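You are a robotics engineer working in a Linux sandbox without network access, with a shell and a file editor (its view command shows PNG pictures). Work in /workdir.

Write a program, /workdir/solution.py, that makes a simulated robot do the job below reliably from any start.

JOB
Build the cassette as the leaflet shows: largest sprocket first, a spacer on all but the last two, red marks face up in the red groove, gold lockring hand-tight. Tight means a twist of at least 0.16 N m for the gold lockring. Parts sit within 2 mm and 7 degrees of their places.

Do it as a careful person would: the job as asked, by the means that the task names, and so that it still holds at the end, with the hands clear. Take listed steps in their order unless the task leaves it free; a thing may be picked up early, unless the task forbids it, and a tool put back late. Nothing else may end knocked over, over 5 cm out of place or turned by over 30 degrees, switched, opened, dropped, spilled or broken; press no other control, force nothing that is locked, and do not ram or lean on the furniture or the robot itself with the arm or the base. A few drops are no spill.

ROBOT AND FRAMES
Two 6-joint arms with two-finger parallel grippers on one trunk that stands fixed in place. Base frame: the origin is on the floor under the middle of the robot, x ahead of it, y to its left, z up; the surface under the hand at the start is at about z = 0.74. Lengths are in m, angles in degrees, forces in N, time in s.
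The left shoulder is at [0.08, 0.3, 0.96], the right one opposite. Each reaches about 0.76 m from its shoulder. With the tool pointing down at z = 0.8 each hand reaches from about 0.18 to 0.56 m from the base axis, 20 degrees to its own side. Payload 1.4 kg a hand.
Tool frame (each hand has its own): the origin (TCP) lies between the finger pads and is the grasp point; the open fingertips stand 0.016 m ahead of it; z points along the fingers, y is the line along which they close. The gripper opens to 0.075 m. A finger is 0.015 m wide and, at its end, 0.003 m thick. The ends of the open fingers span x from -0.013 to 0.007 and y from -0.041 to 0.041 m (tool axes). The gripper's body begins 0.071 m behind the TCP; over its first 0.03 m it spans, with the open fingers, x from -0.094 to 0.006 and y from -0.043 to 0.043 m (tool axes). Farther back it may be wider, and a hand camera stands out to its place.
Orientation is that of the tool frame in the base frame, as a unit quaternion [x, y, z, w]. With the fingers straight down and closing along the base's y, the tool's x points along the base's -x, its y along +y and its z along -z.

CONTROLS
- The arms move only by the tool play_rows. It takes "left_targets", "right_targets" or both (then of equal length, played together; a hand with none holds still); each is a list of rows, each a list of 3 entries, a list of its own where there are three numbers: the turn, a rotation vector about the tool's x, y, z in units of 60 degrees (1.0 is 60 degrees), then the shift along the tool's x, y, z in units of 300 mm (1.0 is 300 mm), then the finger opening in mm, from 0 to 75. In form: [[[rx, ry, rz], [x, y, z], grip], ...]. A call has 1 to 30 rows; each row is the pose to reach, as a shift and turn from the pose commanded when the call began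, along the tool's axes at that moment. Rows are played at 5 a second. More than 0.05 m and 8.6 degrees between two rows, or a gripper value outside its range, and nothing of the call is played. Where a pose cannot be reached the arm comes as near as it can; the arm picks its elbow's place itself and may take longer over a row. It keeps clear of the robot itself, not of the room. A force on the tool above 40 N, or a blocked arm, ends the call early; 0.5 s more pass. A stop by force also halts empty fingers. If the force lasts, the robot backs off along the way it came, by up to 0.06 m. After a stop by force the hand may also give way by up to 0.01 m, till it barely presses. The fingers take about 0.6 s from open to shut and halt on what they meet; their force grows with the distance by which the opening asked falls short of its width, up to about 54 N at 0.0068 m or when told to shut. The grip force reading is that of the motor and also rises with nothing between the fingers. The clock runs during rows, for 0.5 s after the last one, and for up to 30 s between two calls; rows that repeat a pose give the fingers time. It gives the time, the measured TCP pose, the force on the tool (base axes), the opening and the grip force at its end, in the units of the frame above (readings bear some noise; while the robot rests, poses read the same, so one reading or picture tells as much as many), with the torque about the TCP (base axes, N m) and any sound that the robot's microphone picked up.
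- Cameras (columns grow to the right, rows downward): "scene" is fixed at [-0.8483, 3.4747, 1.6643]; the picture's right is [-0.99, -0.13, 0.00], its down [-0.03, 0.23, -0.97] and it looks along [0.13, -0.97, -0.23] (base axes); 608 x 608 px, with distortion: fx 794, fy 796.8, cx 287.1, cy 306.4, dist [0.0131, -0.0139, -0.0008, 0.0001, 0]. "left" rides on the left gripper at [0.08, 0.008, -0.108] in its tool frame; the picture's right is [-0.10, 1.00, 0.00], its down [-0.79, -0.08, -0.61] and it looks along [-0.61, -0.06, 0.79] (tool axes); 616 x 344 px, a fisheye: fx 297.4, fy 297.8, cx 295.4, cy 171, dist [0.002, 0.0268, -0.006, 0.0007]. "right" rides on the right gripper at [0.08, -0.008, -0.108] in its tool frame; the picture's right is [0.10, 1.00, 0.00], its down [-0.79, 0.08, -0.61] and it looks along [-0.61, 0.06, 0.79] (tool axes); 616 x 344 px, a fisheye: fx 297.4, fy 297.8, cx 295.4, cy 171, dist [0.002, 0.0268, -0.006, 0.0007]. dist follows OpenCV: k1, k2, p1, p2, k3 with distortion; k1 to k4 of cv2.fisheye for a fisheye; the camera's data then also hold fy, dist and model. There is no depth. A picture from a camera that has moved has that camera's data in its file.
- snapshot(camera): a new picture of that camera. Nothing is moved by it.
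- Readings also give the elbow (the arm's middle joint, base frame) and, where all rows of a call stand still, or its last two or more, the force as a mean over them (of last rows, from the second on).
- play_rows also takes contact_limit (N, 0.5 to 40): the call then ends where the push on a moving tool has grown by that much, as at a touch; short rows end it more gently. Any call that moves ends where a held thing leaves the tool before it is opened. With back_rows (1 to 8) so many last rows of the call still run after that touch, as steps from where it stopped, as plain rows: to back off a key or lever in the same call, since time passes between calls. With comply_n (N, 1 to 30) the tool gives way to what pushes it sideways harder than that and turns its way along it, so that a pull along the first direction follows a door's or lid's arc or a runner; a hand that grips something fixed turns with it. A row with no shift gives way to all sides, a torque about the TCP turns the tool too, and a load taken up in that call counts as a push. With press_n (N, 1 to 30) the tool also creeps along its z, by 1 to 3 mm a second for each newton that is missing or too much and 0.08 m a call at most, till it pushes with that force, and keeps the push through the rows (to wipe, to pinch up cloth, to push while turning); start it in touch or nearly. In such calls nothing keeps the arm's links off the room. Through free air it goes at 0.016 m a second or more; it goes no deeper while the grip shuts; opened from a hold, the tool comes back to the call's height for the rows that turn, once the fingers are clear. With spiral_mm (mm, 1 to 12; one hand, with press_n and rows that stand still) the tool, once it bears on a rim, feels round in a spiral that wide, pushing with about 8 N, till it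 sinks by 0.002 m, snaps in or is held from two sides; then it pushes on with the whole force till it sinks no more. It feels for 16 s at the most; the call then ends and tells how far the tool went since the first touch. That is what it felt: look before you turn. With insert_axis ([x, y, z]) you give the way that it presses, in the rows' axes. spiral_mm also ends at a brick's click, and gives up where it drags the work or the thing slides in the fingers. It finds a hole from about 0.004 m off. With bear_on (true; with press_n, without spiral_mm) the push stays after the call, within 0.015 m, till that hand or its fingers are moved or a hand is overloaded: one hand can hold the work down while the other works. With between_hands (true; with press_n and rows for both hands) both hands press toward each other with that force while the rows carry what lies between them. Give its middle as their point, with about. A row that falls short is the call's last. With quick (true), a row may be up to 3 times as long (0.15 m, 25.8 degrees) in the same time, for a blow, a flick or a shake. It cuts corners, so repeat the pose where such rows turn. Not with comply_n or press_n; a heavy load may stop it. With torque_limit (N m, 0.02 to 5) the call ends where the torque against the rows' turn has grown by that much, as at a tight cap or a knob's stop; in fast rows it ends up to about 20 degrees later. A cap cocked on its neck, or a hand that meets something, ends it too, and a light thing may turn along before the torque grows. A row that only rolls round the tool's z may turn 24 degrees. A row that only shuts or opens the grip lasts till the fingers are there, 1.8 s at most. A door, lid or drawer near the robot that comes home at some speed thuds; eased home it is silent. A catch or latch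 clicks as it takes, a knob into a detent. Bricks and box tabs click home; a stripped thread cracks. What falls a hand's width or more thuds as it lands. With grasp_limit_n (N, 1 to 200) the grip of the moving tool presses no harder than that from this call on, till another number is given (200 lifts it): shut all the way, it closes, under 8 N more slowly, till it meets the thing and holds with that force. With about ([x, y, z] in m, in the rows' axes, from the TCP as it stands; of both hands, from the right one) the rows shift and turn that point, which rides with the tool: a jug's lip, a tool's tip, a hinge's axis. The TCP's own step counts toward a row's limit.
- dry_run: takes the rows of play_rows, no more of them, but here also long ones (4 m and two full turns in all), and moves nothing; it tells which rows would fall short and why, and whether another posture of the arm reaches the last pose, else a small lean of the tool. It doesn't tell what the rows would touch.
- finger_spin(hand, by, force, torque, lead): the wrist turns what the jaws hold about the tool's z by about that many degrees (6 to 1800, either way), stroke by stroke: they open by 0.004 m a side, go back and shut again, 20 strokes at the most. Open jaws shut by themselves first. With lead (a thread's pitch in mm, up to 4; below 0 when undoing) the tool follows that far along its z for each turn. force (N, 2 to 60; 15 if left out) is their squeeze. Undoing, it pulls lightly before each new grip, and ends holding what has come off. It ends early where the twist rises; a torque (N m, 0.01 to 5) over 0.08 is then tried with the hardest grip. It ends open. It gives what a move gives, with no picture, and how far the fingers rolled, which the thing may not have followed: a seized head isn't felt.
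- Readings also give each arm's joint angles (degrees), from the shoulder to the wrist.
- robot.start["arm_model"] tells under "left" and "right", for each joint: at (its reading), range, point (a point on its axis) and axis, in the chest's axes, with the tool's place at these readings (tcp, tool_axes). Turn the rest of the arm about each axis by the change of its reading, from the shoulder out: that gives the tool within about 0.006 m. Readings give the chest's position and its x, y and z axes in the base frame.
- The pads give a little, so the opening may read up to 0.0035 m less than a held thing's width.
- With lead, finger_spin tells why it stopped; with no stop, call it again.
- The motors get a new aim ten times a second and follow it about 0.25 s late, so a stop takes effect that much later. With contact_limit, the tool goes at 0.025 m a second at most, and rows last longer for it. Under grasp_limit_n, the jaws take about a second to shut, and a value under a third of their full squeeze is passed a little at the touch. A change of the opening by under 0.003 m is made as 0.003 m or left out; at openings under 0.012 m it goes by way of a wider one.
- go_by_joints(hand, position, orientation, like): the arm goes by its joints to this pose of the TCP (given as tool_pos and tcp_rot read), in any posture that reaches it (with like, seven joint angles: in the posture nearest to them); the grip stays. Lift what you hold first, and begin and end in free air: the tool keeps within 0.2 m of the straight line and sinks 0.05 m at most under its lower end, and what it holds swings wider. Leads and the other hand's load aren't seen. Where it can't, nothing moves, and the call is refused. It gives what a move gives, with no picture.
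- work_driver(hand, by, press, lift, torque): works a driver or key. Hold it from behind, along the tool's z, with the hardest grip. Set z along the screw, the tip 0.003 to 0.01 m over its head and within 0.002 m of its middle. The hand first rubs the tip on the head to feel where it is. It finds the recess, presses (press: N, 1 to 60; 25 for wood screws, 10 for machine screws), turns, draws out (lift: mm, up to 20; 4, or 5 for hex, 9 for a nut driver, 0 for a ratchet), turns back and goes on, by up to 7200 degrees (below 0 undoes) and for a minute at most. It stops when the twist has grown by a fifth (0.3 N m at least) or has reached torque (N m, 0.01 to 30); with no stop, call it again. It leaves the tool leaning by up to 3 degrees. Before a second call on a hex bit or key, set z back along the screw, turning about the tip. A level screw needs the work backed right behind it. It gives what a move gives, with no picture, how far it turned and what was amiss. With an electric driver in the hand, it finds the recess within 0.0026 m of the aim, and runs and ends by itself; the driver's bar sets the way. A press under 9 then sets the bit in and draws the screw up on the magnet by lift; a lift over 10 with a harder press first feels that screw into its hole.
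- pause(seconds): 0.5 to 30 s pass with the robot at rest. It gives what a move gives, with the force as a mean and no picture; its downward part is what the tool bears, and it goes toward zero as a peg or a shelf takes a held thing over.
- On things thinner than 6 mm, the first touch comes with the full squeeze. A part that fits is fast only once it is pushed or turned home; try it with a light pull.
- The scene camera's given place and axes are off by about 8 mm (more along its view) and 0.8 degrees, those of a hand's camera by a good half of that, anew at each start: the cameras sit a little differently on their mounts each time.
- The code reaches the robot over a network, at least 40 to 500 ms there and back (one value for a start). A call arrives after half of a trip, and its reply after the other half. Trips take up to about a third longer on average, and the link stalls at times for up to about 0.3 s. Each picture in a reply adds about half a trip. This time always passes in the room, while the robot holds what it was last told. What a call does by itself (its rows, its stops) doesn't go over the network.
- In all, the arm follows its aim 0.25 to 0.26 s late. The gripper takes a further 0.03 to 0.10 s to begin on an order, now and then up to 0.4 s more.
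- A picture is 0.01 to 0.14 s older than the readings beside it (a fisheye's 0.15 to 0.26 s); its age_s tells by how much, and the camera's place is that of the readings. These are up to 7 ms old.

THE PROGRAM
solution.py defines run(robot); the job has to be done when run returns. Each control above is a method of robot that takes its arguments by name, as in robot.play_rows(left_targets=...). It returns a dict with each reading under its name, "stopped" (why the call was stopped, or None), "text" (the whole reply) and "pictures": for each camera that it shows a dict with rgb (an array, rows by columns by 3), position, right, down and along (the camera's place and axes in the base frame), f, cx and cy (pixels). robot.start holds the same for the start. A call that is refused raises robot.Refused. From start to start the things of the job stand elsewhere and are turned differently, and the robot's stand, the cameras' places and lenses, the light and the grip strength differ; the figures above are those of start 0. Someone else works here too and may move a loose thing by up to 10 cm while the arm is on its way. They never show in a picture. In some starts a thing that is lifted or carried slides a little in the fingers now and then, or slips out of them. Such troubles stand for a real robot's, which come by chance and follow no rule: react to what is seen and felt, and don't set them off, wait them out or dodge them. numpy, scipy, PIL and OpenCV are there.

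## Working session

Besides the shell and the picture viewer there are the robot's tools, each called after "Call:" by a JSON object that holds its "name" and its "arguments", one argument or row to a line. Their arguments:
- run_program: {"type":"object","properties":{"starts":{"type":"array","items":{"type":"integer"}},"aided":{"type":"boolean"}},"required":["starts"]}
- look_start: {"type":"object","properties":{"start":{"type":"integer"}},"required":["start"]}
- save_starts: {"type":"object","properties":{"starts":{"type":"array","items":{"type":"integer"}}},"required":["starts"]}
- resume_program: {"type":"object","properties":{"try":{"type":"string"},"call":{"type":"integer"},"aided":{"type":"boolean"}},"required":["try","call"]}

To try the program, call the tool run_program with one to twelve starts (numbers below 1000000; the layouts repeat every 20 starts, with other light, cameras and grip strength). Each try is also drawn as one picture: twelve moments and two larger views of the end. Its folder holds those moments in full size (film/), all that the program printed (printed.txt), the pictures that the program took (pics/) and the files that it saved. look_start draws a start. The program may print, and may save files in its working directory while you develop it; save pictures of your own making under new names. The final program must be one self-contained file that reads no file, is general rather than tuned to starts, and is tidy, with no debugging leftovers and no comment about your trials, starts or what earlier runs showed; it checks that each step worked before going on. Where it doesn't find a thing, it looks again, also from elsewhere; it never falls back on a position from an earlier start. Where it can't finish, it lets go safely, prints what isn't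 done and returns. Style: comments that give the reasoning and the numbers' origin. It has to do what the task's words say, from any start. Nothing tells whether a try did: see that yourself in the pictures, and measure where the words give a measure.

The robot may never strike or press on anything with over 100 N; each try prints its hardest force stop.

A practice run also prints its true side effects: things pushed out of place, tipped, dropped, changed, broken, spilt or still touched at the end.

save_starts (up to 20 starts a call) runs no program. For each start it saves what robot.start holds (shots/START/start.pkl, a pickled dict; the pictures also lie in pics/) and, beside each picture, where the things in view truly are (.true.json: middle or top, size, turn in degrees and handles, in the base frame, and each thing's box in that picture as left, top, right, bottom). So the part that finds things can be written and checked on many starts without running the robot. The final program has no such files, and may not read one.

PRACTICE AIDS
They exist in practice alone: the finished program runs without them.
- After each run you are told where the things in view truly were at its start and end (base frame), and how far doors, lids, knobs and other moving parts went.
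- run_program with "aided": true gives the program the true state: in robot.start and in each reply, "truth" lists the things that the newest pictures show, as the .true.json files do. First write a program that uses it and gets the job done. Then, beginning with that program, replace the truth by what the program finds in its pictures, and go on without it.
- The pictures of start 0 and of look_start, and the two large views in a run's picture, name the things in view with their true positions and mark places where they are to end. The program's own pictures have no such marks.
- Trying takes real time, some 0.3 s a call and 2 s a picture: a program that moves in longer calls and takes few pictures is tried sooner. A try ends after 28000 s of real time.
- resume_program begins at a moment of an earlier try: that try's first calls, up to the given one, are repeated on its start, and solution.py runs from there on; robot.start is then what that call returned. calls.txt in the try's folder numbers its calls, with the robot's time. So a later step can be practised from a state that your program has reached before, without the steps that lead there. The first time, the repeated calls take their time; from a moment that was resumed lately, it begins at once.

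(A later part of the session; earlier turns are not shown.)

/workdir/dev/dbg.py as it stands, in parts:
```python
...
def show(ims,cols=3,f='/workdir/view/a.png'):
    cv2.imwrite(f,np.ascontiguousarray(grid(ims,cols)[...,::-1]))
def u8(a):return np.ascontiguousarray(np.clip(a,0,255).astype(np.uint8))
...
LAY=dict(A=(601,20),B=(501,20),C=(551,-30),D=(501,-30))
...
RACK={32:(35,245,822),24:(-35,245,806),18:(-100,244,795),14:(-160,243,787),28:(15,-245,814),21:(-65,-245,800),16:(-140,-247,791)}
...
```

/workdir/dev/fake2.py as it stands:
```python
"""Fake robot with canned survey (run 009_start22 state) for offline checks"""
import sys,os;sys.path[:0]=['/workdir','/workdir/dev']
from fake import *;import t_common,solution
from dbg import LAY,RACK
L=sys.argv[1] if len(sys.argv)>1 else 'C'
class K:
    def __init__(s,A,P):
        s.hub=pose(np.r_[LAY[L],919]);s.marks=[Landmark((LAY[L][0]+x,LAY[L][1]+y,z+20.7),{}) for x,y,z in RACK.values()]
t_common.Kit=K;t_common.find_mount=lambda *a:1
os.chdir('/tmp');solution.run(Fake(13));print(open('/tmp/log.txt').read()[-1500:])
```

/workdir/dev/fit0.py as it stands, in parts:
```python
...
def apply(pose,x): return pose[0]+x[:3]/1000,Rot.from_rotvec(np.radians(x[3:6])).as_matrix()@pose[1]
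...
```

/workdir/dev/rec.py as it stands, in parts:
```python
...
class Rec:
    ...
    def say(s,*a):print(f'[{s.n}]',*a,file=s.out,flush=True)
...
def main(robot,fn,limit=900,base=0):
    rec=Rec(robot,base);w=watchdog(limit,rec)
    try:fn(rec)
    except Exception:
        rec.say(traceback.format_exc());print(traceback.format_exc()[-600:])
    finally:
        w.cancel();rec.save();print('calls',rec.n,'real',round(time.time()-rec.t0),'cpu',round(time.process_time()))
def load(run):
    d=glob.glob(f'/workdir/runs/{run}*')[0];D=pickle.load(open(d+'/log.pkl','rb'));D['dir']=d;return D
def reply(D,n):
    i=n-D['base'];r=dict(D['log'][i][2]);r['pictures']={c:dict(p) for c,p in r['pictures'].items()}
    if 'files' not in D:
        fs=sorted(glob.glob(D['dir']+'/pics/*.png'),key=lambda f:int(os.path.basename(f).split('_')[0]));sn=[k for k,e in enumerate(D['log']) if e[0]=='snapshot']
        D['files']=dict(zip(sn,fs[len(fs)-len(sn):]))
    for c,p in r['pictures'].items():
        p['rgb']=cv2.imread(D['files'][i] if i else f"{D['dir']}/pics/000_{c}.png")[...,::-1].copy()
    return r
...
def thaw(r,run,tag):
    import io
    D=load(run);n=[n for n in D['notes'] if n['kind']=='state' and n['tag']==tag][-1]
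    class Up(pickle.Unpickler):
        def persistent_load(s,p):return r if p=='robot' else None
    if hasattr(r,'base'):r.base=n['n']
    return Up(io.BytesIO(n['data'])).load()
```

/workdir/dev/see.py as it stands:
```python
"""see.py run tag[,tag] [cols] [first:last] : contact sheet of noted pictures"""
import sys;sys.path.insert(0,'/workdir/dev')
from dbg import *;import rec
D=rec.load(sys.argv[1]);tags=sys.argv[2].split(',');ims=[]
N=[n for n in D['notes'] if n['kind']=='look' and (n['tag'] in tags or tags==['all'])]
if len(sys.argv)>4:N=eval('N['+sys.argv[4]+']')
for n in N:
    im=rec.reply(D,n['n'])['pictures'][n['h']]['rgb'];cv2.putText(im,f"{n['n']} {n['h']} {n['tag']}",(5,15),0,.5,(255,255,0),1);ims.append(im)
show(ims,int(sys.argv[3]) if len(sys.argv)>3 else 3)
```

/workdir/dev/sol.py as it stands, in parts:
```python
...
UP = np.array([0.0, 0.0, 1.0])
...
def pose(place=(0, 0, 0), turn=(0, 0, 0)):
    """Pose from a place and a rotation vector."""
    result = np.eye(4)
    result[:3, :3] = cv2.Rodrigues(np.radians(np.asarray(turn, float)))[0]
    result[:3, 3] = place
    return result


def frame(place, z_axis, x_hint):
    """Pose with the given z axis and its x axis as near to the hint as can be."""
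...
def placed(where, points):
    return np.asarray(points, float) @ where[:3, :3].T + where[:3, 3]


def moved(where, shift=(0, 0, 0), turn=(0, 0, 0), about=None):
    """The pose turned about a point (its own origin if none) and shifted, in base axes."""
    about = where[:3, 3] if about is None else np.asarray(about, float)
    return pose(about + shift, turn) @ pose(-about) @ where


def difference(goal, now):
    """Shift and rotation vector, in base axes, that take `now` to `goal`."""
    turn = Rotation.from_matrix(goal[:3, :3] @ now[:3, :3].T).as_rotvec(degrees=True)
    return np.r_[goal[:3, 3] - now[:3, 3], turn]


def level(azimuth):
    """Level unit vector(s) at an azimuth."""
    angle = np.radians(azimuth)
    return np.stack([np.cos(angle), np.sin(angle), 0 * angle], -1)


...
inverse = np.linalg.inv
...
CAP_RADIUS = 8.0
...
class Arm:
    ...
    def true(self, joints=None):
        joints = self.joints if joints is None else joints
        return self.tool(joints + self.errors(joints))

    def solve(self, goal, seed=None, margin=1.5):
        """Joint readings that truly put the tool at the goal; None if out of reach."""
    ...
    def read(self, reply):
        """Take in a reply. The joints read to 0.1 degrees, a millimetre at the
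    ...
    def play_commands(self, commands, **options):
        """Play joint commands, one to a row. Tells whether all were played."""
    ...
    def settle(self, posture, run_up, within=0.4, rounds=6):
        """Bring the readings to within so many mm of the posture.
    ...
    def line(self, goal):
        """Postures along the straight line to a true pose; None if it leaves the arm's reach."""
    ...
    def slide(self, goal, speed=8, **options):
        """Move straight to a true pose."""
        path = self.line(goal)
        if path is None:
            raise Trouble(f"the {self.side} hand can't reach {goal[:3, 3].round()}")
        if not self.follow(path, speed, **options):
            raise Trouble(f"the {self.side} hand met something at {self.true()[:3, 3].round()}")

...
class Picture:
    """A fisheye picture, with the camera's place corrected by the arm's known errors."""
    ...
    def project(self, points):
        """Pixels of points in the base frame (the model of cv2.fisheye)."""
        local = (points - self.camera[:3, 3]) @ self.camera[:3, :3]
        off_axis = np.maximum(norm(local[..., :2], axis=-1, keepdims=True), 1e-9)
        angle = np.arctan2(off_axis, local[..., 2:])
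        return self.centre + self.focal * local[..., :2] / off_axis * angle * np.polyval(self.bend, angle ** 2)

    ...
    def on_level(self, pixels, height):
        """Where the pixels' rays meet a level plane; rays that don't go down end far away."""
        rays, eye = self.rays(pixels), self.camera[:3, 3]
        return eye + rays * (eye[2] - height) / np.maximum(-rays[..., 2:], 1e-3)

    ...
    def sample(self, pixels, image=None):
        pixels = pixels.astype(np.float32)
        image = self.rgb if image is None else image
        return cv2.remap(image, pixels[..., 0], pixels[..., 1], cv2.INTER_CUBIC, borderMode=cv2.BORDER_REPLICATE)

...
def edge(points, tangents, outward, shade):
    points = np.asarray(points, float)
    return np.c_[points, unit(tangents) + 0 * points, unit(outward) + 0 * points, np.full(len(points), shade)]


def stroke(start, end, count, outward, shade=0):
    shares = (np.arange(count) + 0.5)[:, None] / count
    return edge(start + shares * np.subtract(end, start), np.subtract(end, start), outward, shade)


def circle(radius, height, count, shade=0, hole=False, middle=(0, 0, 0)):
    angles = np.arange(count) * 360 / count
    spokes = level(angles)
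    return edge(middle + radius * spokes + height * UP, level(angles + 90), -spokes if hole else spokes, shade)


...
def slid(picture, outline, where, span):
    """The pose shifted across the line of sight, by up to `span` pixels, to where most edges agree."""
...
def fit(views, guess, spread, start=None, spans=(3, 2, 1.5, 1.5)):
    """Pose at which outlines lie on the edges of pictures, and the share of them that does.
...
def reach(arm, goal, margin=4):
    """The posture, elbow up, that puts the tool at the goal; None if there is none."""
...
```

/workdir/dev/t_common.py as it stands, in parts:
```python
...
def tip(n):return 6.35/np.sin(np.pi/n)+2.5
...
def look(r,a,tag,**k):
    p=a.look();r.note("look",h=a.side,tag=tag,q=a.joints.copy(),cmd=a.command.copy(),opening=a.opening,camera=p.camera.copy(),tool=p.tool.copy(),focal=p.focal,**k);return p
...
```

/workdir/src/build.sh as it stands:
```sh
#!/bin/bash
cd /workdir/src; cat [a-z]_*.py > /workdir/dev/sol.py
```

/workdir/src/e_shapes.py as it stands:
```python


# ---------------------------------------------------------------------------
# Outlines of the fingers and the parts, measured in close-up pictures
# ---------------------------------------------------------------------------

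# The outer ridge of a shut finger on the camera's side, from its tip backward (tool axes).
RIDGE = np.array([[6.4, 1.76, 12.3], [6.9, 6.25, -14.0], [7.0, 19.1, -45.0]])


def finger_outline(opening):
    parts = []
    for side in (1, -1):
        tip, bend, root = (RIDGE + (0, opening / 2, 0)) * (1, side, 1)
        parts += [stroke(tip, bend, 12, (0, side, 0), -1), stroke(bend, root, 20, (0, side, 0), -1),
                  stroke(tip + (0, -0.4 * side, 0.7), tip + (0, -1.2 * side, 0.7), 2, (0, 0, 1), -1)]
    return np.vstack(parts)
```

View /workdir/view/b.png

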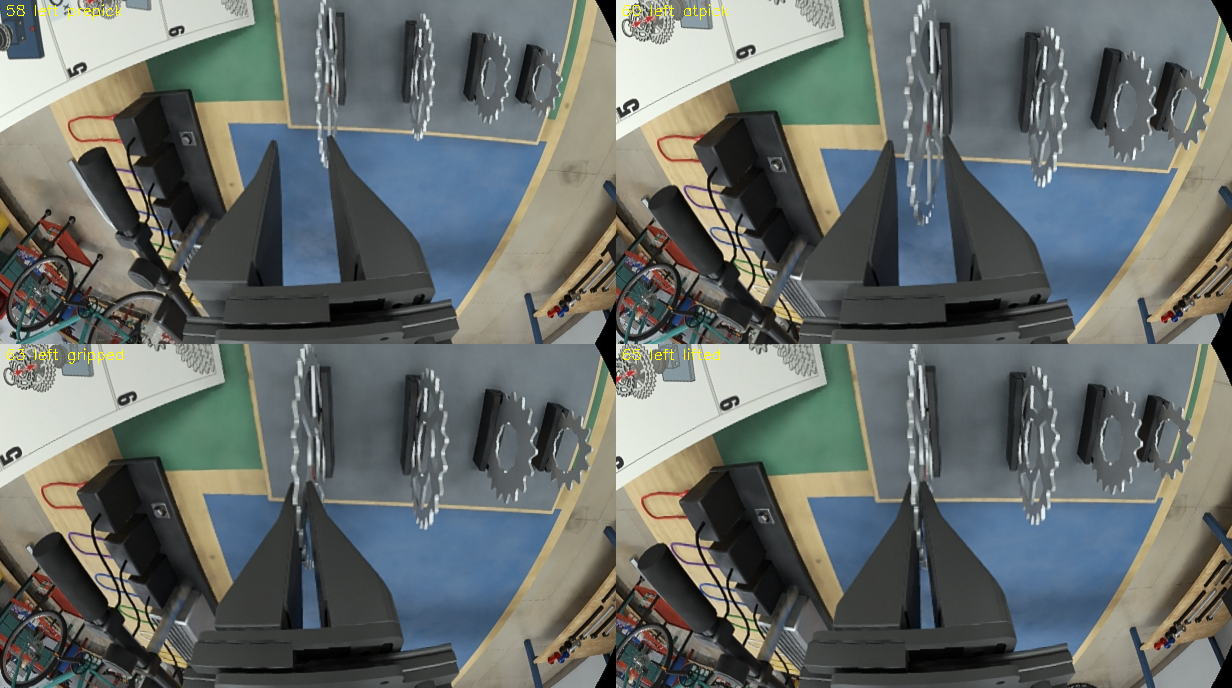

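View /workdir/view/a.png

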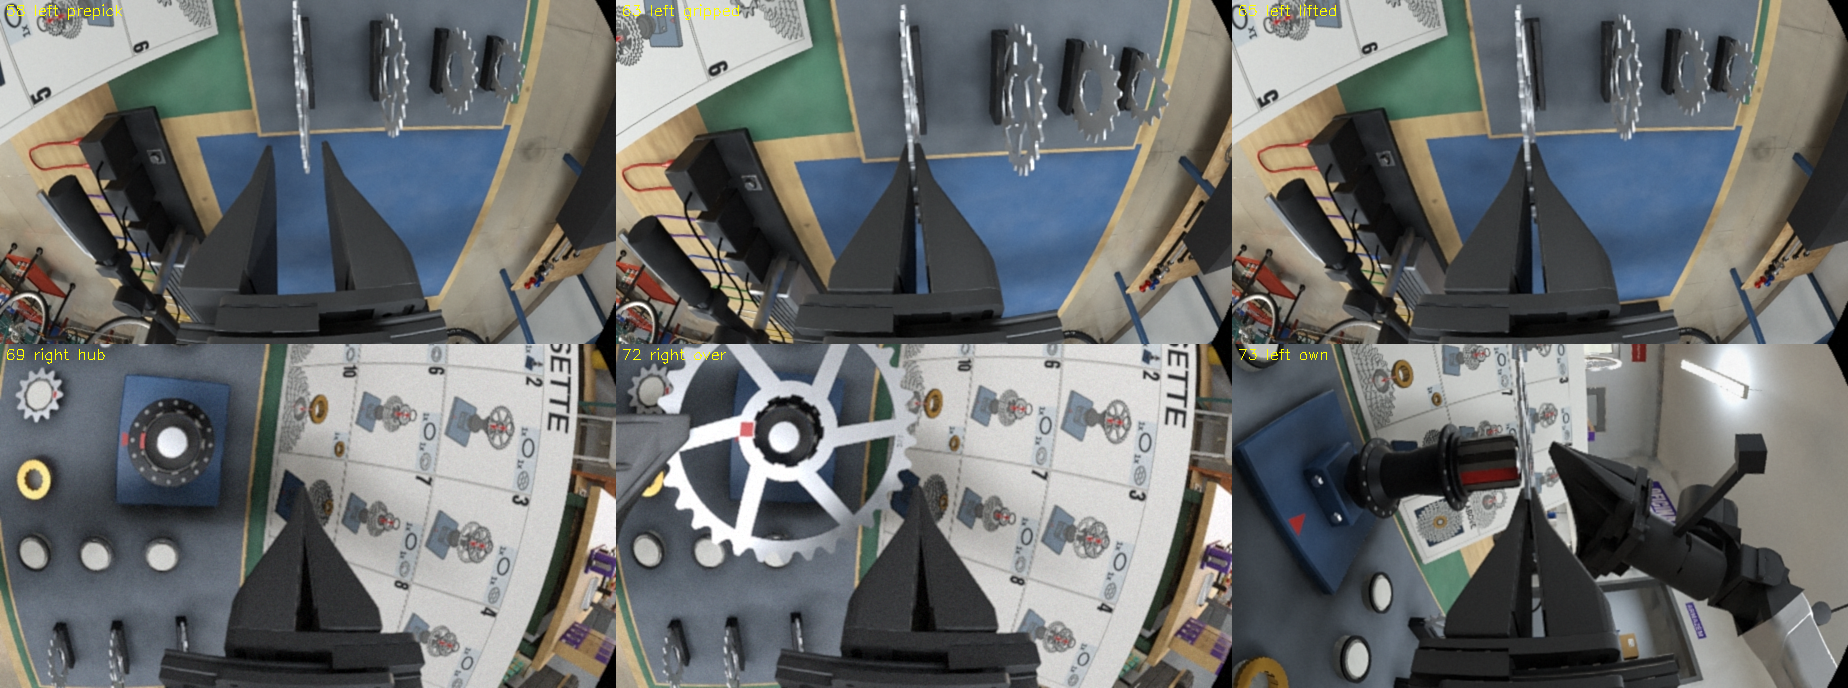

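```bash
cd /workdir
cat >> dev/dbg.py <<'E'
def noted(D,n):
    import rec
    N=[x for x in D['notes'] if x['kind']=='look' and x['n']==n][0];d=rec.reply(D,n)['pictures'][N['h']];p=Picture.__new__(Picture)
    p.rgb=d['rgb'].astype(np.float32);p.centre=np.array([d['cx'],d['cy']]);p.bend=np.r_[np.array(d['dist'])[::-1],1];p.focal=N['focal'];p.camera=N['camera'];p.tool=N['tool'];p.note=N;return p
def rect(p,where,half,sc,g=.8):
    t=np.arange(-half,half,1/sc);X,Y=np.meshgrid(t,-t);return u8(255*(np.clip(p.sample(p.project(placed(where,np.stack([X,Y,0*X],-1)))),0,255)/255)**g)
E
cat > /tmp/v5.py <<'E'
import sys,time;sys.path.insert(0,'/workdir/dev')
from dbg import *;import rec
D=rec.load('011_start23');w=rec.thaw(None,'011_start23','over2');p=noted(D,86);T=p.note
part=w.A['left'].true()@inverse(w.G);print(inverse(w.hub)@part)
a=rect(p,part,72,6);b=rect(p,part,27,16)
show([a,b],2)
# reach
A=w.A;from t_common import tip
for x in A.values():x.offset[:]=0;x.play[:]=0
for L,n in(('A',32),('A',28),('A',24),('C',32),('C',28)):
    a=A['left' if RACK[n][1]>0 else 'right'];s=a.outward;P=frame(np.r_[LAY[L],0]+RACK[n],(-1,0,0),-UP)
    for cam in(1,-1):
        row=[]
        for phi in range(-90,91,15):
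            G=pose(turn=(0,0,phi*s))@frame((-(tip(n)-6),0,0),(1,0,0),np.array([0,s*cam,0.]));T0=P@G;t=None
            for tilt in range(0,25):
                T=moved(T0,turn=Rotation.from_matrix(T0[:3,:3]).apply([tilt*-s*cam*-1,0,0]) if 0 else np.cross(T0[:3,2],(1,0,0))*tilt)
                if reach(a,T,2) is not None and reach(a,moved(T,(0,0,20)),2) is not None:t=tilt;break
            row.append(t)
        print(L,n,cam,row)
E
timeout 400 python /tmp/v5.py
```

```text
[[ 1.   -0.   -0.    0.21]
 [ 0.    1.    0.   -0.05]
 [ 0.   -0.    1.   12.88]
 [ 0.    0.    0.    1.  ]]
A 32 1 [None, None, None, 23, 21, 19, 18, 17, 18, 20, 21, 22, None]
A 32 -1 [None, None, None, None, 24, 21, 19, 18, 17, 18, 19, 20, 24]
A 28 1 [None, None, None, 22, 18, 14, 12, 11, 11, 12, 13, 16, None]
A 28 -1 [None, None, None, None, 23, 19, 15, 12, 11, 10, 11, 13, 20]
A 24 1 [None, 21, 14, 9, 4, 1, 0, 0, 2, 4, 9, 14, None]
A 24 -1 [None, 23, 17, 12, 7, 3, 1, 0, 1, 3, 7, 13, None]
C 32 1 [None, None, 24, 19, 14, 10, 7, 5, 5, 6, 8, 12, None]
C 32 -1 [None, None, None, 24, 19, 14, 10, 7, 5, 5, 7, 11, 20]
C 28 1 [None, 21, 14, 9, 5, 3, 1, 2, 3, 7, 11, 16, None]
C 28 -1 [None, 22, 17, 12, 7, 4, 2, 2, 2, 5, 9, 15, None]
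```

View /workdir/view/a.png

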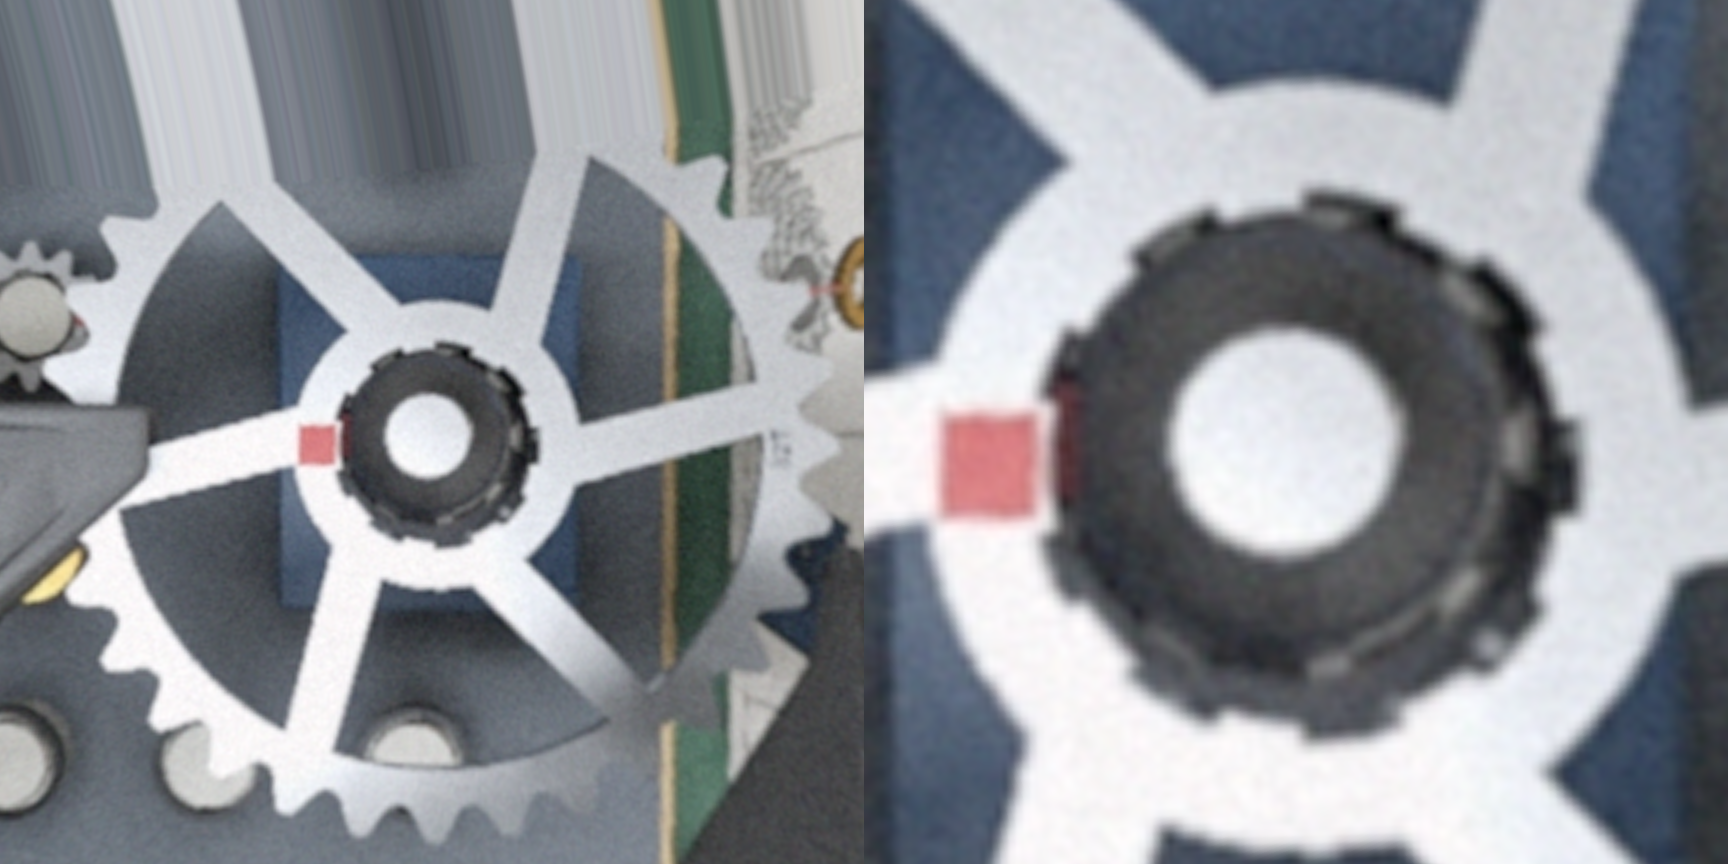

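```bash
cd /workdir && cat >> src/e_shapes.py <<'E'


def arc(radius, first, last, count, hole=False, shade=0, height=0):
    angles = first + (np.arange(count) + 0.5) / count * (last - first)
    spokes = level(angles)
    return edge(radius * spokes + height * UP, level(angles + 90), -spokes if hole else spokes, shade)


def bore_outline():
    """Nine tabs and the notches between them; the wide tab with the red mark points along -x."""
    parts = [arc(TAB_RADIUS, 169, 191, 3, True, 1)]
    for middle in range(-160, 161, 40):
        first, last = max(middle - 10.5, -165.5), min(middle + 10.5, 165.5)
        parts.append(arc(NOTCH_RADIUS, first + 3, last - 3, 3, True, 1))
        if middle < 160:
            parts.append(arc(TAB_RADIUS, last + 3, last + 16, 3, True, 1))
        for angle, way in ((first, 90), (last, -90)):
            parts.append(stroke(TAB_RADIUS * level(angle), NOTCH_RADIUS * level(angle), 1, level(angle + way), 1))
    return np.vstack(parts)


TAB_RADIUS, NOTCH_RADIUS = 16.35, 17.6
E
src/build.sh; cat > /tmp/v6.py <<'E'
import sys,time;sys.path.insert(0,'/workdir/dev')
from dbg import *;import rec
D=rec.load('011_start23');w=rec.thaw(None,'011_start23','over2');p=noted(D,86)
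part=w.A['left'].true()@inverse(w.G)
o=np.vstack([bore_outline(),circle(23.7,0,60,1),circle(54,0,90,1,True)])
T,sc=slid(p,o,part,12);T,s=fit([(p,o)],T,(3,3,3,2,2,5));print(s,difference(T,part))
def polar(p,T,r0,r1,a0,a1,sa,sr):
    A,R=np.meshgrid(np.arange(a0,a1,1/sa),np.arange(r1,r0,-1/sr));im=u8(p.sample(p.project(placed(T,R[...,None]*level(A)))))
    for r in range(int(r0)+1,int(r1)+1):cv2.line(im,(0,int((r1-r)*sr)),(20,int((r1-r)*sr)),(255,0,0));cv2.putText(im,str(r),(22,int((r1-r)*sr)+4),0,.35,(255,0,0))
    for a in range(-180,181,10):cv2.line(im,(int((a-a0)*sa),0),(int((a-a0)*sa),10),(255,0,0));cv2.putText(im,str(a),(int((a-a0)*sa)-8,22),0,.35,(255,0,0))
    return im
show([polar(p,T,14,26,-180,180,5,24),polar(p,T,52,70,-170,-90,22.5,20),polar(p,T,52,70,-50,30,22.5,20)],1)
E
timeout 400 python /tmp/v6.py
```

```text
0.6097560975609756 [ 0.76 -2.08  0.8   0.62 -0.45 -0.06]
```

View /workdir/view/a.png

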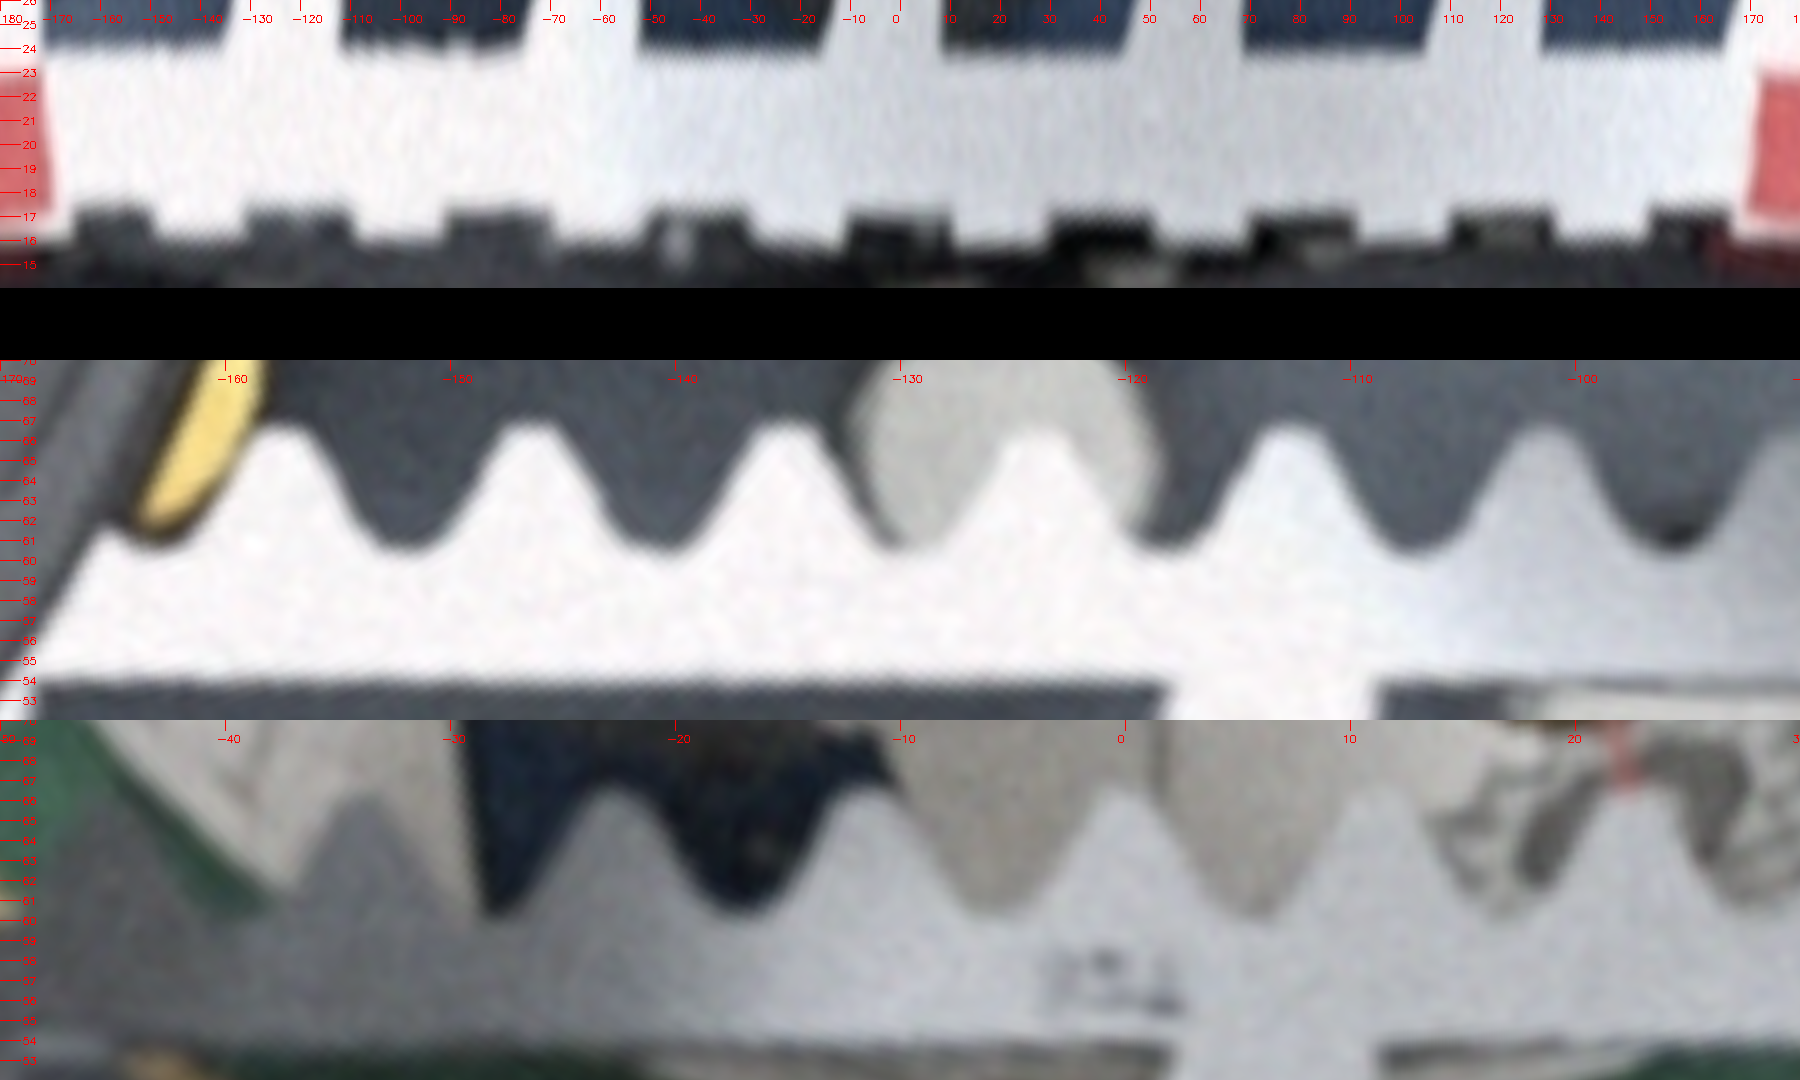

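```bash
cd /workdir && python - <<'E'
p='/workdir/src/e_shapes.py';s=open(p).read()
s=s.replace("TAB_RADIUS, NOTCH_RADIUS = 16.35, 17.6","""TAB_RADIUS, NOTCH_RADIUS = 16.2, 17.45


def pitch_radius(teeth):
    return 12.7 / 2 / np.sin(np.pi / teeth)          # half-inch chain


def teeth_outline(teeth):
    \"\"\"Tip, flanks and root of every tooth.\"\"\"
    shares, heights = [0, 0.08, 0.24, 0.36, 0.5, 0.64, 0.76, 0.92], [2.5, 2.4, -0.7, -3.0, -3.9, -3.0, -0.7, 2.4]
    angles = 180 + (np.arange(teeth)[:, None] + shares).ravel() * 360 / teeth
    points = (pitch_radius(teeth) + np.tile(heights, teeth))[:, None] * level(angles)
    tangents = np.roll(points, -1, 0) - np.roll(points, 1, 0)
    return edge(points, tangents, np.cross(tangents, UP), 0)[::2]""")
open(p,'w').write(s)
E
src/build.sh; cat >> dev/t_common.py <<'E'
def measure(r,w,a,o,n,tag='over'):
    p=look(r,o,tag);guess=a.true()@inverse(w.G);ol=np.vstack([bore_outline(),teeth_outline(n)])
    ol=ol[(ol[:,0]>-tip(n)+26)|(abs(ol[:,1])>32)]
    T,sc=slid(p,ol,guess,12);T,s=fit([(p,ol)],T,(3,3,3,2,2,5))
    cap=circle(CAP_RADIUS,0,24,1);C,_=slid(p,cap,w.hub,10);C,s2=fit([(p,cap)],C,(3,3,1,.01,.01,.01))
    C=frame(p.on_level(p.project(C[:3,3]),w.hub[2,3]),UP,w.hub[:3,0])
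    return difference(T,C),s,s2,p
E
cat > solution.py <<'E'
import sys;sys.path.insert(0,'/workdir/dev')
from t_common import *
def job(r):
    w=rec.thaw(r,'011_start23','over2');room=w.room;a,o=w.A['left'],w.A['right'];hub=w.hub;G=w.G
    RU=np.array([.6,-1,.6,1,.6,.6])
    for off in[(0,0,0),(0,0,0),(1,0,0),(-1,0,0),(0,1,0),(0,-1,0),(2,0,0),(-2,0,0),(0,2,0),(0,0,5)]:
        a.slide(moved(a.true(),(0,0,10-(a.true()@inverse(G))[2,3]+hub[2,3])),4)
        d,s,s2,p=measure(r,w,a,o,32)
        part=a.true()@inverse(G);goal=moved(part,np.r_[off[:2],3.5]-d[:3],np.r_[0,0,off[2]]-d[3:],about=part[:3,3])@G
        q=a.solve(goal);a.settle(q,RU,.5,4);d,s,s2,p=measure(r,w,a,o,32);r.say('TRIAL',off,'start',d,round(s,2),round(s2,2));z0=a.true()@inverse(G)
        for k in range(3):
            a.slide(moved(a.true(a.command),(0,0,-5)),1.5);r.say('   down',difference(a.true()@inverse(G),z0)+d,'F',a.force,a.torque,a.opening)
        d,s,s2,p=measure(r,w,a,o,32,'down');r.say('   seen',d,round(s,2));look(r,a,'own')
def run(robot):rec.main(robot,job,900)
E
python -c "import ast;ast.parse(open('solution.py').read())"; tail -2 runs/011_start23/calls.txt
```

```text
86 186.4 s snapshot
87 186.7 s snapshot
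```

Call:
{"name": "resume_program", "arguments": {
  "try": "011_start23",
  "call": 87
}}

```text
start 23: the program ran to its end; ended at 373 s after 119 calls; force stops 0; side effects: cs sprocket is still touched; picture: runs/012_start23/film.png
truly, at the start (base frame, m): thirty-two-tooth sprocket middle [0.536, 0.215, 0.822], turned -90.0 degrees; cassette spacer middle [0.346, 0.092, 0.763], turned -90.0 degrees; twenty-eight-tooth sprocket middle [0.516, -0.275, 0.814], turned -90.0 degrees; cassette spacer middle [0.421, 0.092, 0.763], turned -90.0 degrees; twenty-four-tooth sprocket middle [0.466, 0.215, 0.806], turned -90.0 degrees; cassette spacer middle [0.496, 0.092, 0.763], turned -90.0 degrees; twenty-one-tooth sprocket middle [0.436, -0.275, 0.8], turned -90.0 degrees; cassette spacer middle [0.346, -0.152, 0.763], turned -90.0 degrees; eighteen-tooth sprocket middle [0.401, 0.214, 0.795], turned -90.0 degrees; cassette spacer middle [0.421, -0.152, 0.763], turned -90.0 degrees; sixteen-tooth sprocket middle [0.361, -0.277, 0.791], turned -90.0 degrees; cassette spacer middle [0.496, -0.152, 0.763], turned -90.0 degrees; fourteen-tooth sprocket middle [0.341, 0.213, 0.787], turned -90.0 degrees; twelve-tooth sprocket middle [0.356, 0.012, 0.764], turned -90.0 degrees; gold lockring middle [0.356, -0.072, 0.764], turned -90.0 degrees; red t-shirt middle [0.458, -0.576, 0.77], its own corners (two of the hem, then the upper outer ends) [[0.551, -0.503, 0.743], [0.414, -0.539, 0.742], [0.418, -0.559, 0.754], [0.541, -0.587, 0.741]], the middle of its top edge [0.398, -0.611, 0.745], 19% lying open
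truly, at the end (base frame, m): thirty-two-tooth sprocket middle [0.502, -0.03, 0.919], turned 96.0 degrees; cassette spacer middle [0.346, 0.092, 0.763], turned -90.0 degrees; twenty-eight-tooth sprocket middle [0.516, -0.275, 0.814], turned -90.0 degrees; cassette spacer middle [0.421, 0.092, 0.763], turned -90.0 degrees; twenty-four-tooth sprocket middle [0.466, 0.215, 0.807], turned -90.0 degrees; cassette spacer middle [0.496, 0.092, 0.763], turned -90.0 degrees; twenty-one-tooth sprocket middle [0.436, -0.275, 0.801], turned -90.0 degrees; cassette spacer middle [0.346, -0.152, 0.763], turned -90.0 degrees; eighteen-tooth sprocket middle [0.401, 0.214, 0.795], turned -90.0 degrees; cassette spacer middle [0.421, -0.152, 0.763], turned -90.0 degrees; sixteen-tooth sprocket middle [0.361, -0.277, 0.791], turned -90.0 degrees; cassette spacer middle [0.496, -0.152, 0.763], turned -90.0 degrees; fourteen-tooth sprocket middle [0.341, 0.213, 0.787], turned -90.0 degrees; twelve-tooth sprocket middle [0.356, 0.012, 0.764], turned -90.0 degrees; gold lockring middle [0.356, -0.072, 0.764], turned -90.0 degrees; hub stand middle [0.501, -0.03, 0.835], turned -90.0 degrees
calls 206 real 406 cpu 3
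```

```bash
cd /workdir && cut -c1-170 runs/012_start23/log.txt; cat > /tmp/v7.py <<'E'
import sys;sys.path.insert(0,'/workdir/dev')
from dbg import *;import rec
D=rec.load('012_start23');ims=[]
for n in [n for n in D['notes'] if n['kind']=='look' and n['tag']=='own']:
    im=rec.reply(D,n['n'])['pictures']['left']['rgb'][70:190,240:340];ims.append(cv2.resize(u8(255*(im/255)**.6),None,fx=3.6,fy=3.6,interpolation=cv2.INTER_CUBIC))
show(ims,5)
E
python /tmp/v7.py
```

```text
[94] TRIAL (0, 0, 0) start [ 0.69 -0.81  3.81 -0.14 -0.03 -0.32] 0.95 0.62
[95]    down [ 0.11 -0.9  -0.47 -0.17 -0.05 -0.39] F [-0.6  1.5 -0.8] [0.04 0.05 0.  ] 1.4
[96]    down [ 0.33 -0.91 -0.32 -1.06 -0.64 -0.12] F [-1.6 -0.4  0.3] [-0.01  0.    0.03] 1.4
[97]    down [ 0.7  -0.66 -0.58 -1.73 -1.04 -0.09] F [-2.2  1.9  1.6] [-0.02 -0.01 -0.02] 1.4
[98]    seen [ 0.51  0.12 -0.02 -1.79 -1.27  0.06] 0.96
[105] TRIAL (0, 0, 0) start [-0.26 -0.47  4.16 -0.17  0.09  0.06] 0.93 0.58
[106]    down [ 0.05 -0.21 -0.09 -0.1   0.13  0.13] F [ 0.   0.5 -0.3] [-0.02  0.06  0.04] 1.4
[107]    down [-0.22 -0.26 -3.37 -0.61 -0.18  0.2 ] F [-0.6  0.5 -1. ] [-0.02  0.05  0.04] 1.4
[108]    down [-0.21 -0.28 -9.81 -0.4  -0.05  0.2 ] F [-1.6  1.1  0.2] [-0.01  0.09 -0.03] 1.4
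[109]    seen [ 0.13  0.07 -9.1  -0.22  0.52  0.17] 0.75
[117] TRIAL (1, 0, 0) start [ 0.99 -0.65  4.09 -0.07 -0.17  0.11] 0.95 0.58
[118]    down [ 0.99 -0.67  0.03 -0.11 -0.19  0.09] F [0.5 1.3 0.5] [-0.01  0.06 -0.04] 1.4
[119]    down [ 0.89 -0.27 -0.04 -1.1  -0.78  0.2 ] F [-0.6  1.2 -0.1] [-0.01  0.03  0.02] 1.4
[120]    down [ 1.01 -0.25 -0.55 -1.85 -1.23  0.31] F [-1.   0.8  1.1] [ 0.05 -0.03  0.01] 1.4
[121]    seen [ 0.84 -0.01  0.69 -1.68 -1.49  0.37] 0.97
[129] TRIAL (-1, 0, 0) start [-1.55  0.16  3.09 -0.3   0.31  0.03] 0.95 0.62
[130]    down [-1.06 -0.45  1.35 -0.7   0.08 -0.  ] F [-0.7 -0.1  0.1] [0.01 0.03 0.02] 1.4
[131]    down [-0.55 -0.7  -2.99 -0.94 -0.06 -0.04] F [-0.9  0.5 -0.7] [0.02 0.05 0.01] 1.4
[132]    down [-0.6  -0.57 -9.5  -0.62  0.13 -0.07] F [0.1 0.6 0.7] [0.02 0.05 0.02] 1.4
[133]    seen [-0.3  -0.15 -9.22 -0.22  0.03 -0.03] 0.72
[141] TRIAL (0, 1, 0) start [-0.45  0.38  3.53 -0.21  0.01  0.04] 0.97 0.83
[142]    down [-0.73 -1.07  1.   -0.31 -0.05 -0.02] F [-1.   1.2  1.1] [0.02 0.07 0.  ] 1.4
[143]    down [ 0.01 -0.37 -3.89 -0.31 -0.04 -0.04] F [-0.3  1.6 -0.6] [0.03 0.06 0.06] 1.4
[144]    down [ 0.16 -0.77 -9.27 -0.38 -0.43 -0.1 ] F [-1.2  1.1  0. ] [0.01 0.04 0.04] 1.4
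[145]    seen [ 0.02  0.29 -8.9  -0.18 -0.1  -0.1 ] 0.77
[153] TRIAL (0, -1, 0) start [ 0.03 -1.72  5.35 -0.39 -0.15 -0.2 ] 0.94 0.71
[154]    down [-0.37 -1.38 -0.08 -0.22 -0.05 -0.15] F [0.3 0.9 0. ] [0.04 0.07 0.  ] 1.4
[155]    down [-0.66 -1.44 -0.79 -0.94 -0.48  0.01] F [-1.   0.9  0.7] [-0.02  0.04  0.07] 1.4
[156]    down [-0.07 -0.52 -8.61 -0.36 -0.19  0.11] F [-1.6  0.7 -1.3] [-0.01  0.05 -0.02] 1.4
[157]    seen [ 0.06  0.05 -7.7  -0.12 -0.02  0.15] 0.79
[165] TRIAL (2, 0, 0) start [2.08 1.53 3.1  0.06 0.08 0.18] 0.91 0.62
[166]    down [ 2.61  0.42  0.56 -0.31 -0.14  0.17] F [-0.7  1.8  0.2] [0.02 0.07 0.02] 1.4
[167]    down [ 2.79  0.09  0.75 -1.38 -0.79  0.23] F [-1.6  0.8  1.6] [ 0.    0.02 -0.01] 1.4
[168]    down [ 2.74 -0.55  0.85 -2.26 -1.43  0.3 ] F [0.2 0.8 1.5] [ 0.   -0.02  0.02] 1.4
[169]    seen [ 3.22  0.7   1.55 -2.2  -1.65  0.38] 0.94
[177] TRIAL (-2, 0, 0) start [-2.65 -0.62  2.66  0.16  0.3  -0.19] 0.94 0.88
[178]    down [-2.48 -0.3   0.79 -0.2   0.09 -0.18] F [0.  0.1 0.1] [-0.01  0.01  0.02] 1.4
[179]    down [-0.81 -1.66  0.5  -1.34 -0.64 -0.14] F [-0.7 -0.1  1. ] [0.01 0.01 0.04] 1.4
[180]    down [-0.74 -1.57  0.48 -2.23 -1.17 -0.09] F [-0.7  0.1  0.9] [ 0.   -0.03  0.  ] 1.4
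[181]    seen [-0.81 -1.41  1.14 -2.07 -1.32 -0.09] 0.95
[189] TRIAL (0, 2, 0) start [-0.51  2.39  2.64 -0.16  0.21 -0.12] 0.96 0.62
[190]    down [-0.22  2.75  0.46 -0.66 -0.09 -0.15] F [-0.1  0.9 -0.4] [-0.01  0.08  0.02] 1.4
[191]    down [ 0.05  1.08  0.16 -1.57 -0.64 -0.21] F [0.  0.9 0.8] [-0.01  0.02  0.01] 1.4
[192]    down [ 0.65  0.93  0.08 -2.49 -1.31  0.02] F [-2.6  1.3  1.5] [-0.01 -0.05 -0.02] 1.4
[193]    seen [ 0.83  1.37  0.18 -2.58 -1.59  0.06] 0.9
[201] TRIAL (0, 0, 5) start [ 0.36  0.43  2.49  0.25 -0.19  5.09] 0.92 0.58
[202]    down [ 0.19  0.2  -0.37  0.16 -0.24  4.99] F [-0.5  0.  -0.7] [-0.01  0.05  0.01] 1.4
[203]    down [ 0.61 -0.62 -0.68 -0.76 -0.78  4.97] F [-0.5  1.   0.5] [-0.03  0.01  0.01] 1.4
[204]    down [ 1.06 -0.38 -0.88 -1.48 -1.28  5.16] F [-2.5  1.   1.5] [-0.01 -0.02  0.  ] 1.4
[205]    seen [ 0.16  0.32 -0.09 -1.38 -1.38  5.27] 0.93
```

View /workdir/view/a.png

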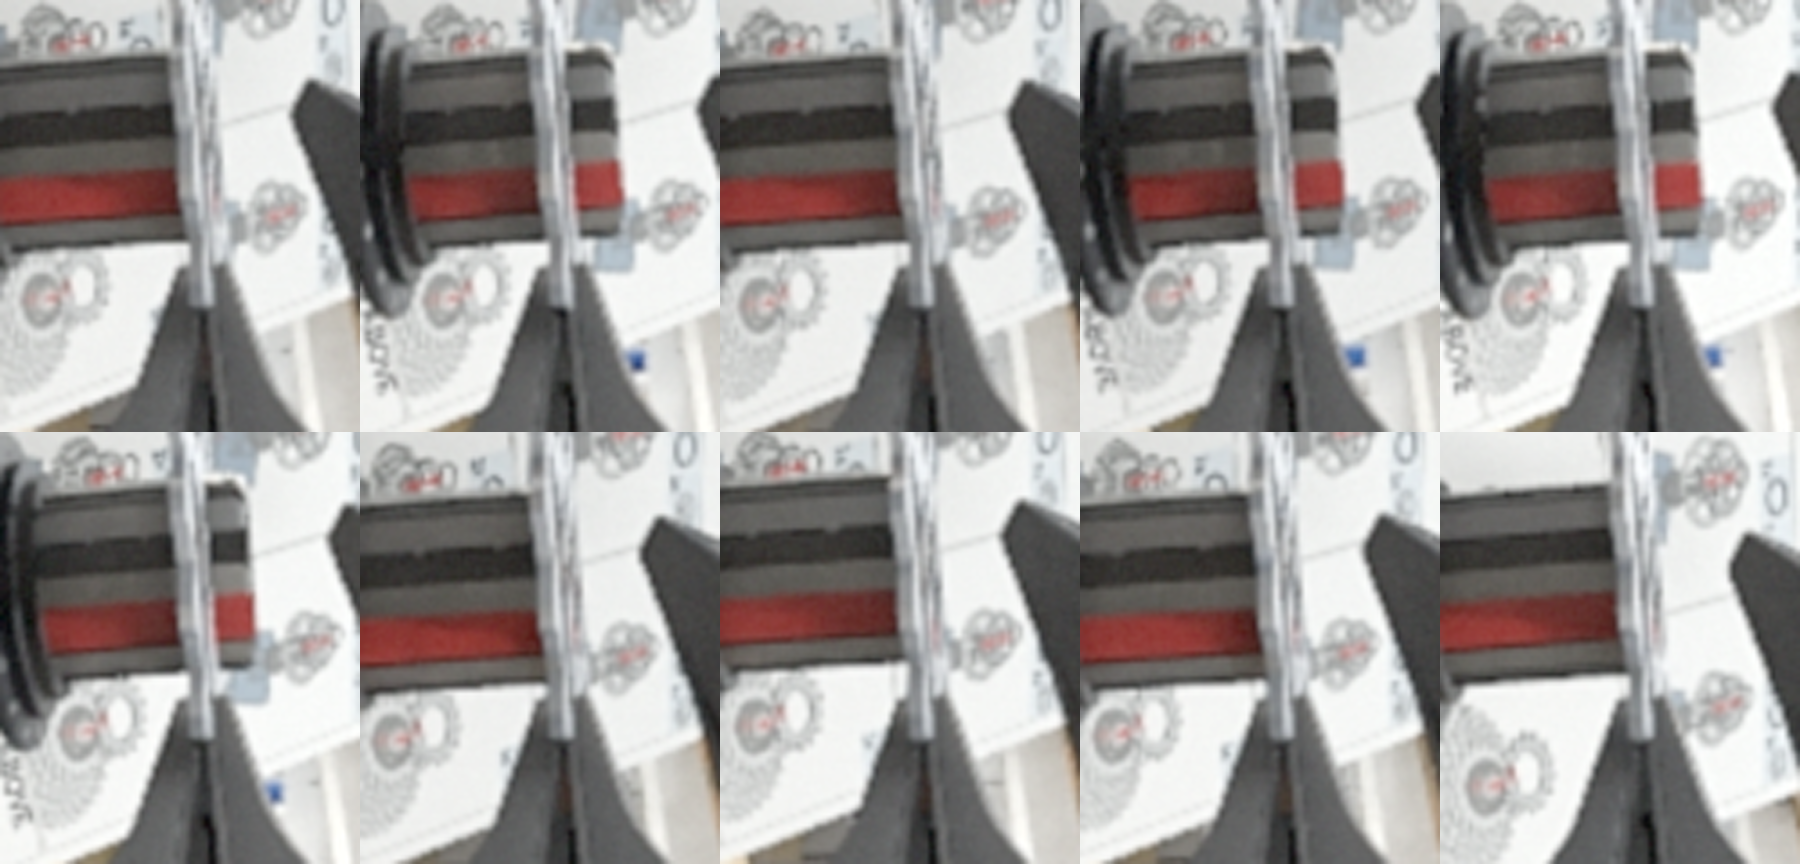

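```bash
cd /workdir
cat > solution.py <<'E'
import sys;sys.path.insert(0,'/workdir/dev')
from t_common import *
def job(r):
    w=rec.thaw(r,'011_start23','over2');room=w.room;a,o=w.A['left'],w.A['right'];hub=w.hub;G=w.G
    rng=np.random.default_rng(1);Gi=inverse(G)
    def part(q=None):return a.true(q)@Gi
    for t in range(12):
        a.slide(moved(hub,np.r_[rng.normal(size=2)*2,9])@G,4)
        d,s,s2,p=measure(r,w,a,o,32);goal=moved(part(),-d[:3]*(1,1,0),-d[3:]*(0,0,1));goal=frame(np.r_[goal[:2,3],hub[2,3]],UP,goal[:3,0])
        a.slide(moved(goal,(0,0,-9))@G,2);out=[f'{part()[2,3]-hub[2,3]:.1f}']
        for k,rho in enumerate([1.5,2,2.5,3,3,2.5,2,2.5,3,3.5] if t%2 else [2.5,2.5,3,3,2,2,3.5,3.5,2.5,2.5]):
            if part()[2,3]-hub[2,3]<-2.2:break
            n=8
            a.play_commands([a.solve(moved(goal,rho*level(360*(i+1)/n*(1 if t%4<2 else -1))-9*UP)@G,a.command) for i in range(n)]);out.append(f'{part()[2,3]-hub[2,3]:.1f}')
        d2,s,s2,p=measure(r,w,a,o,32,'down');r.say('TRIAL',d[:2],' '.join(out),'seen',d2,round(s,2),a.force)
def run(robot):rec.main(robot,job,900)
E
python -c "import ast;ast.parse(open('solution.py').read())"
```

```text
(no output)
```

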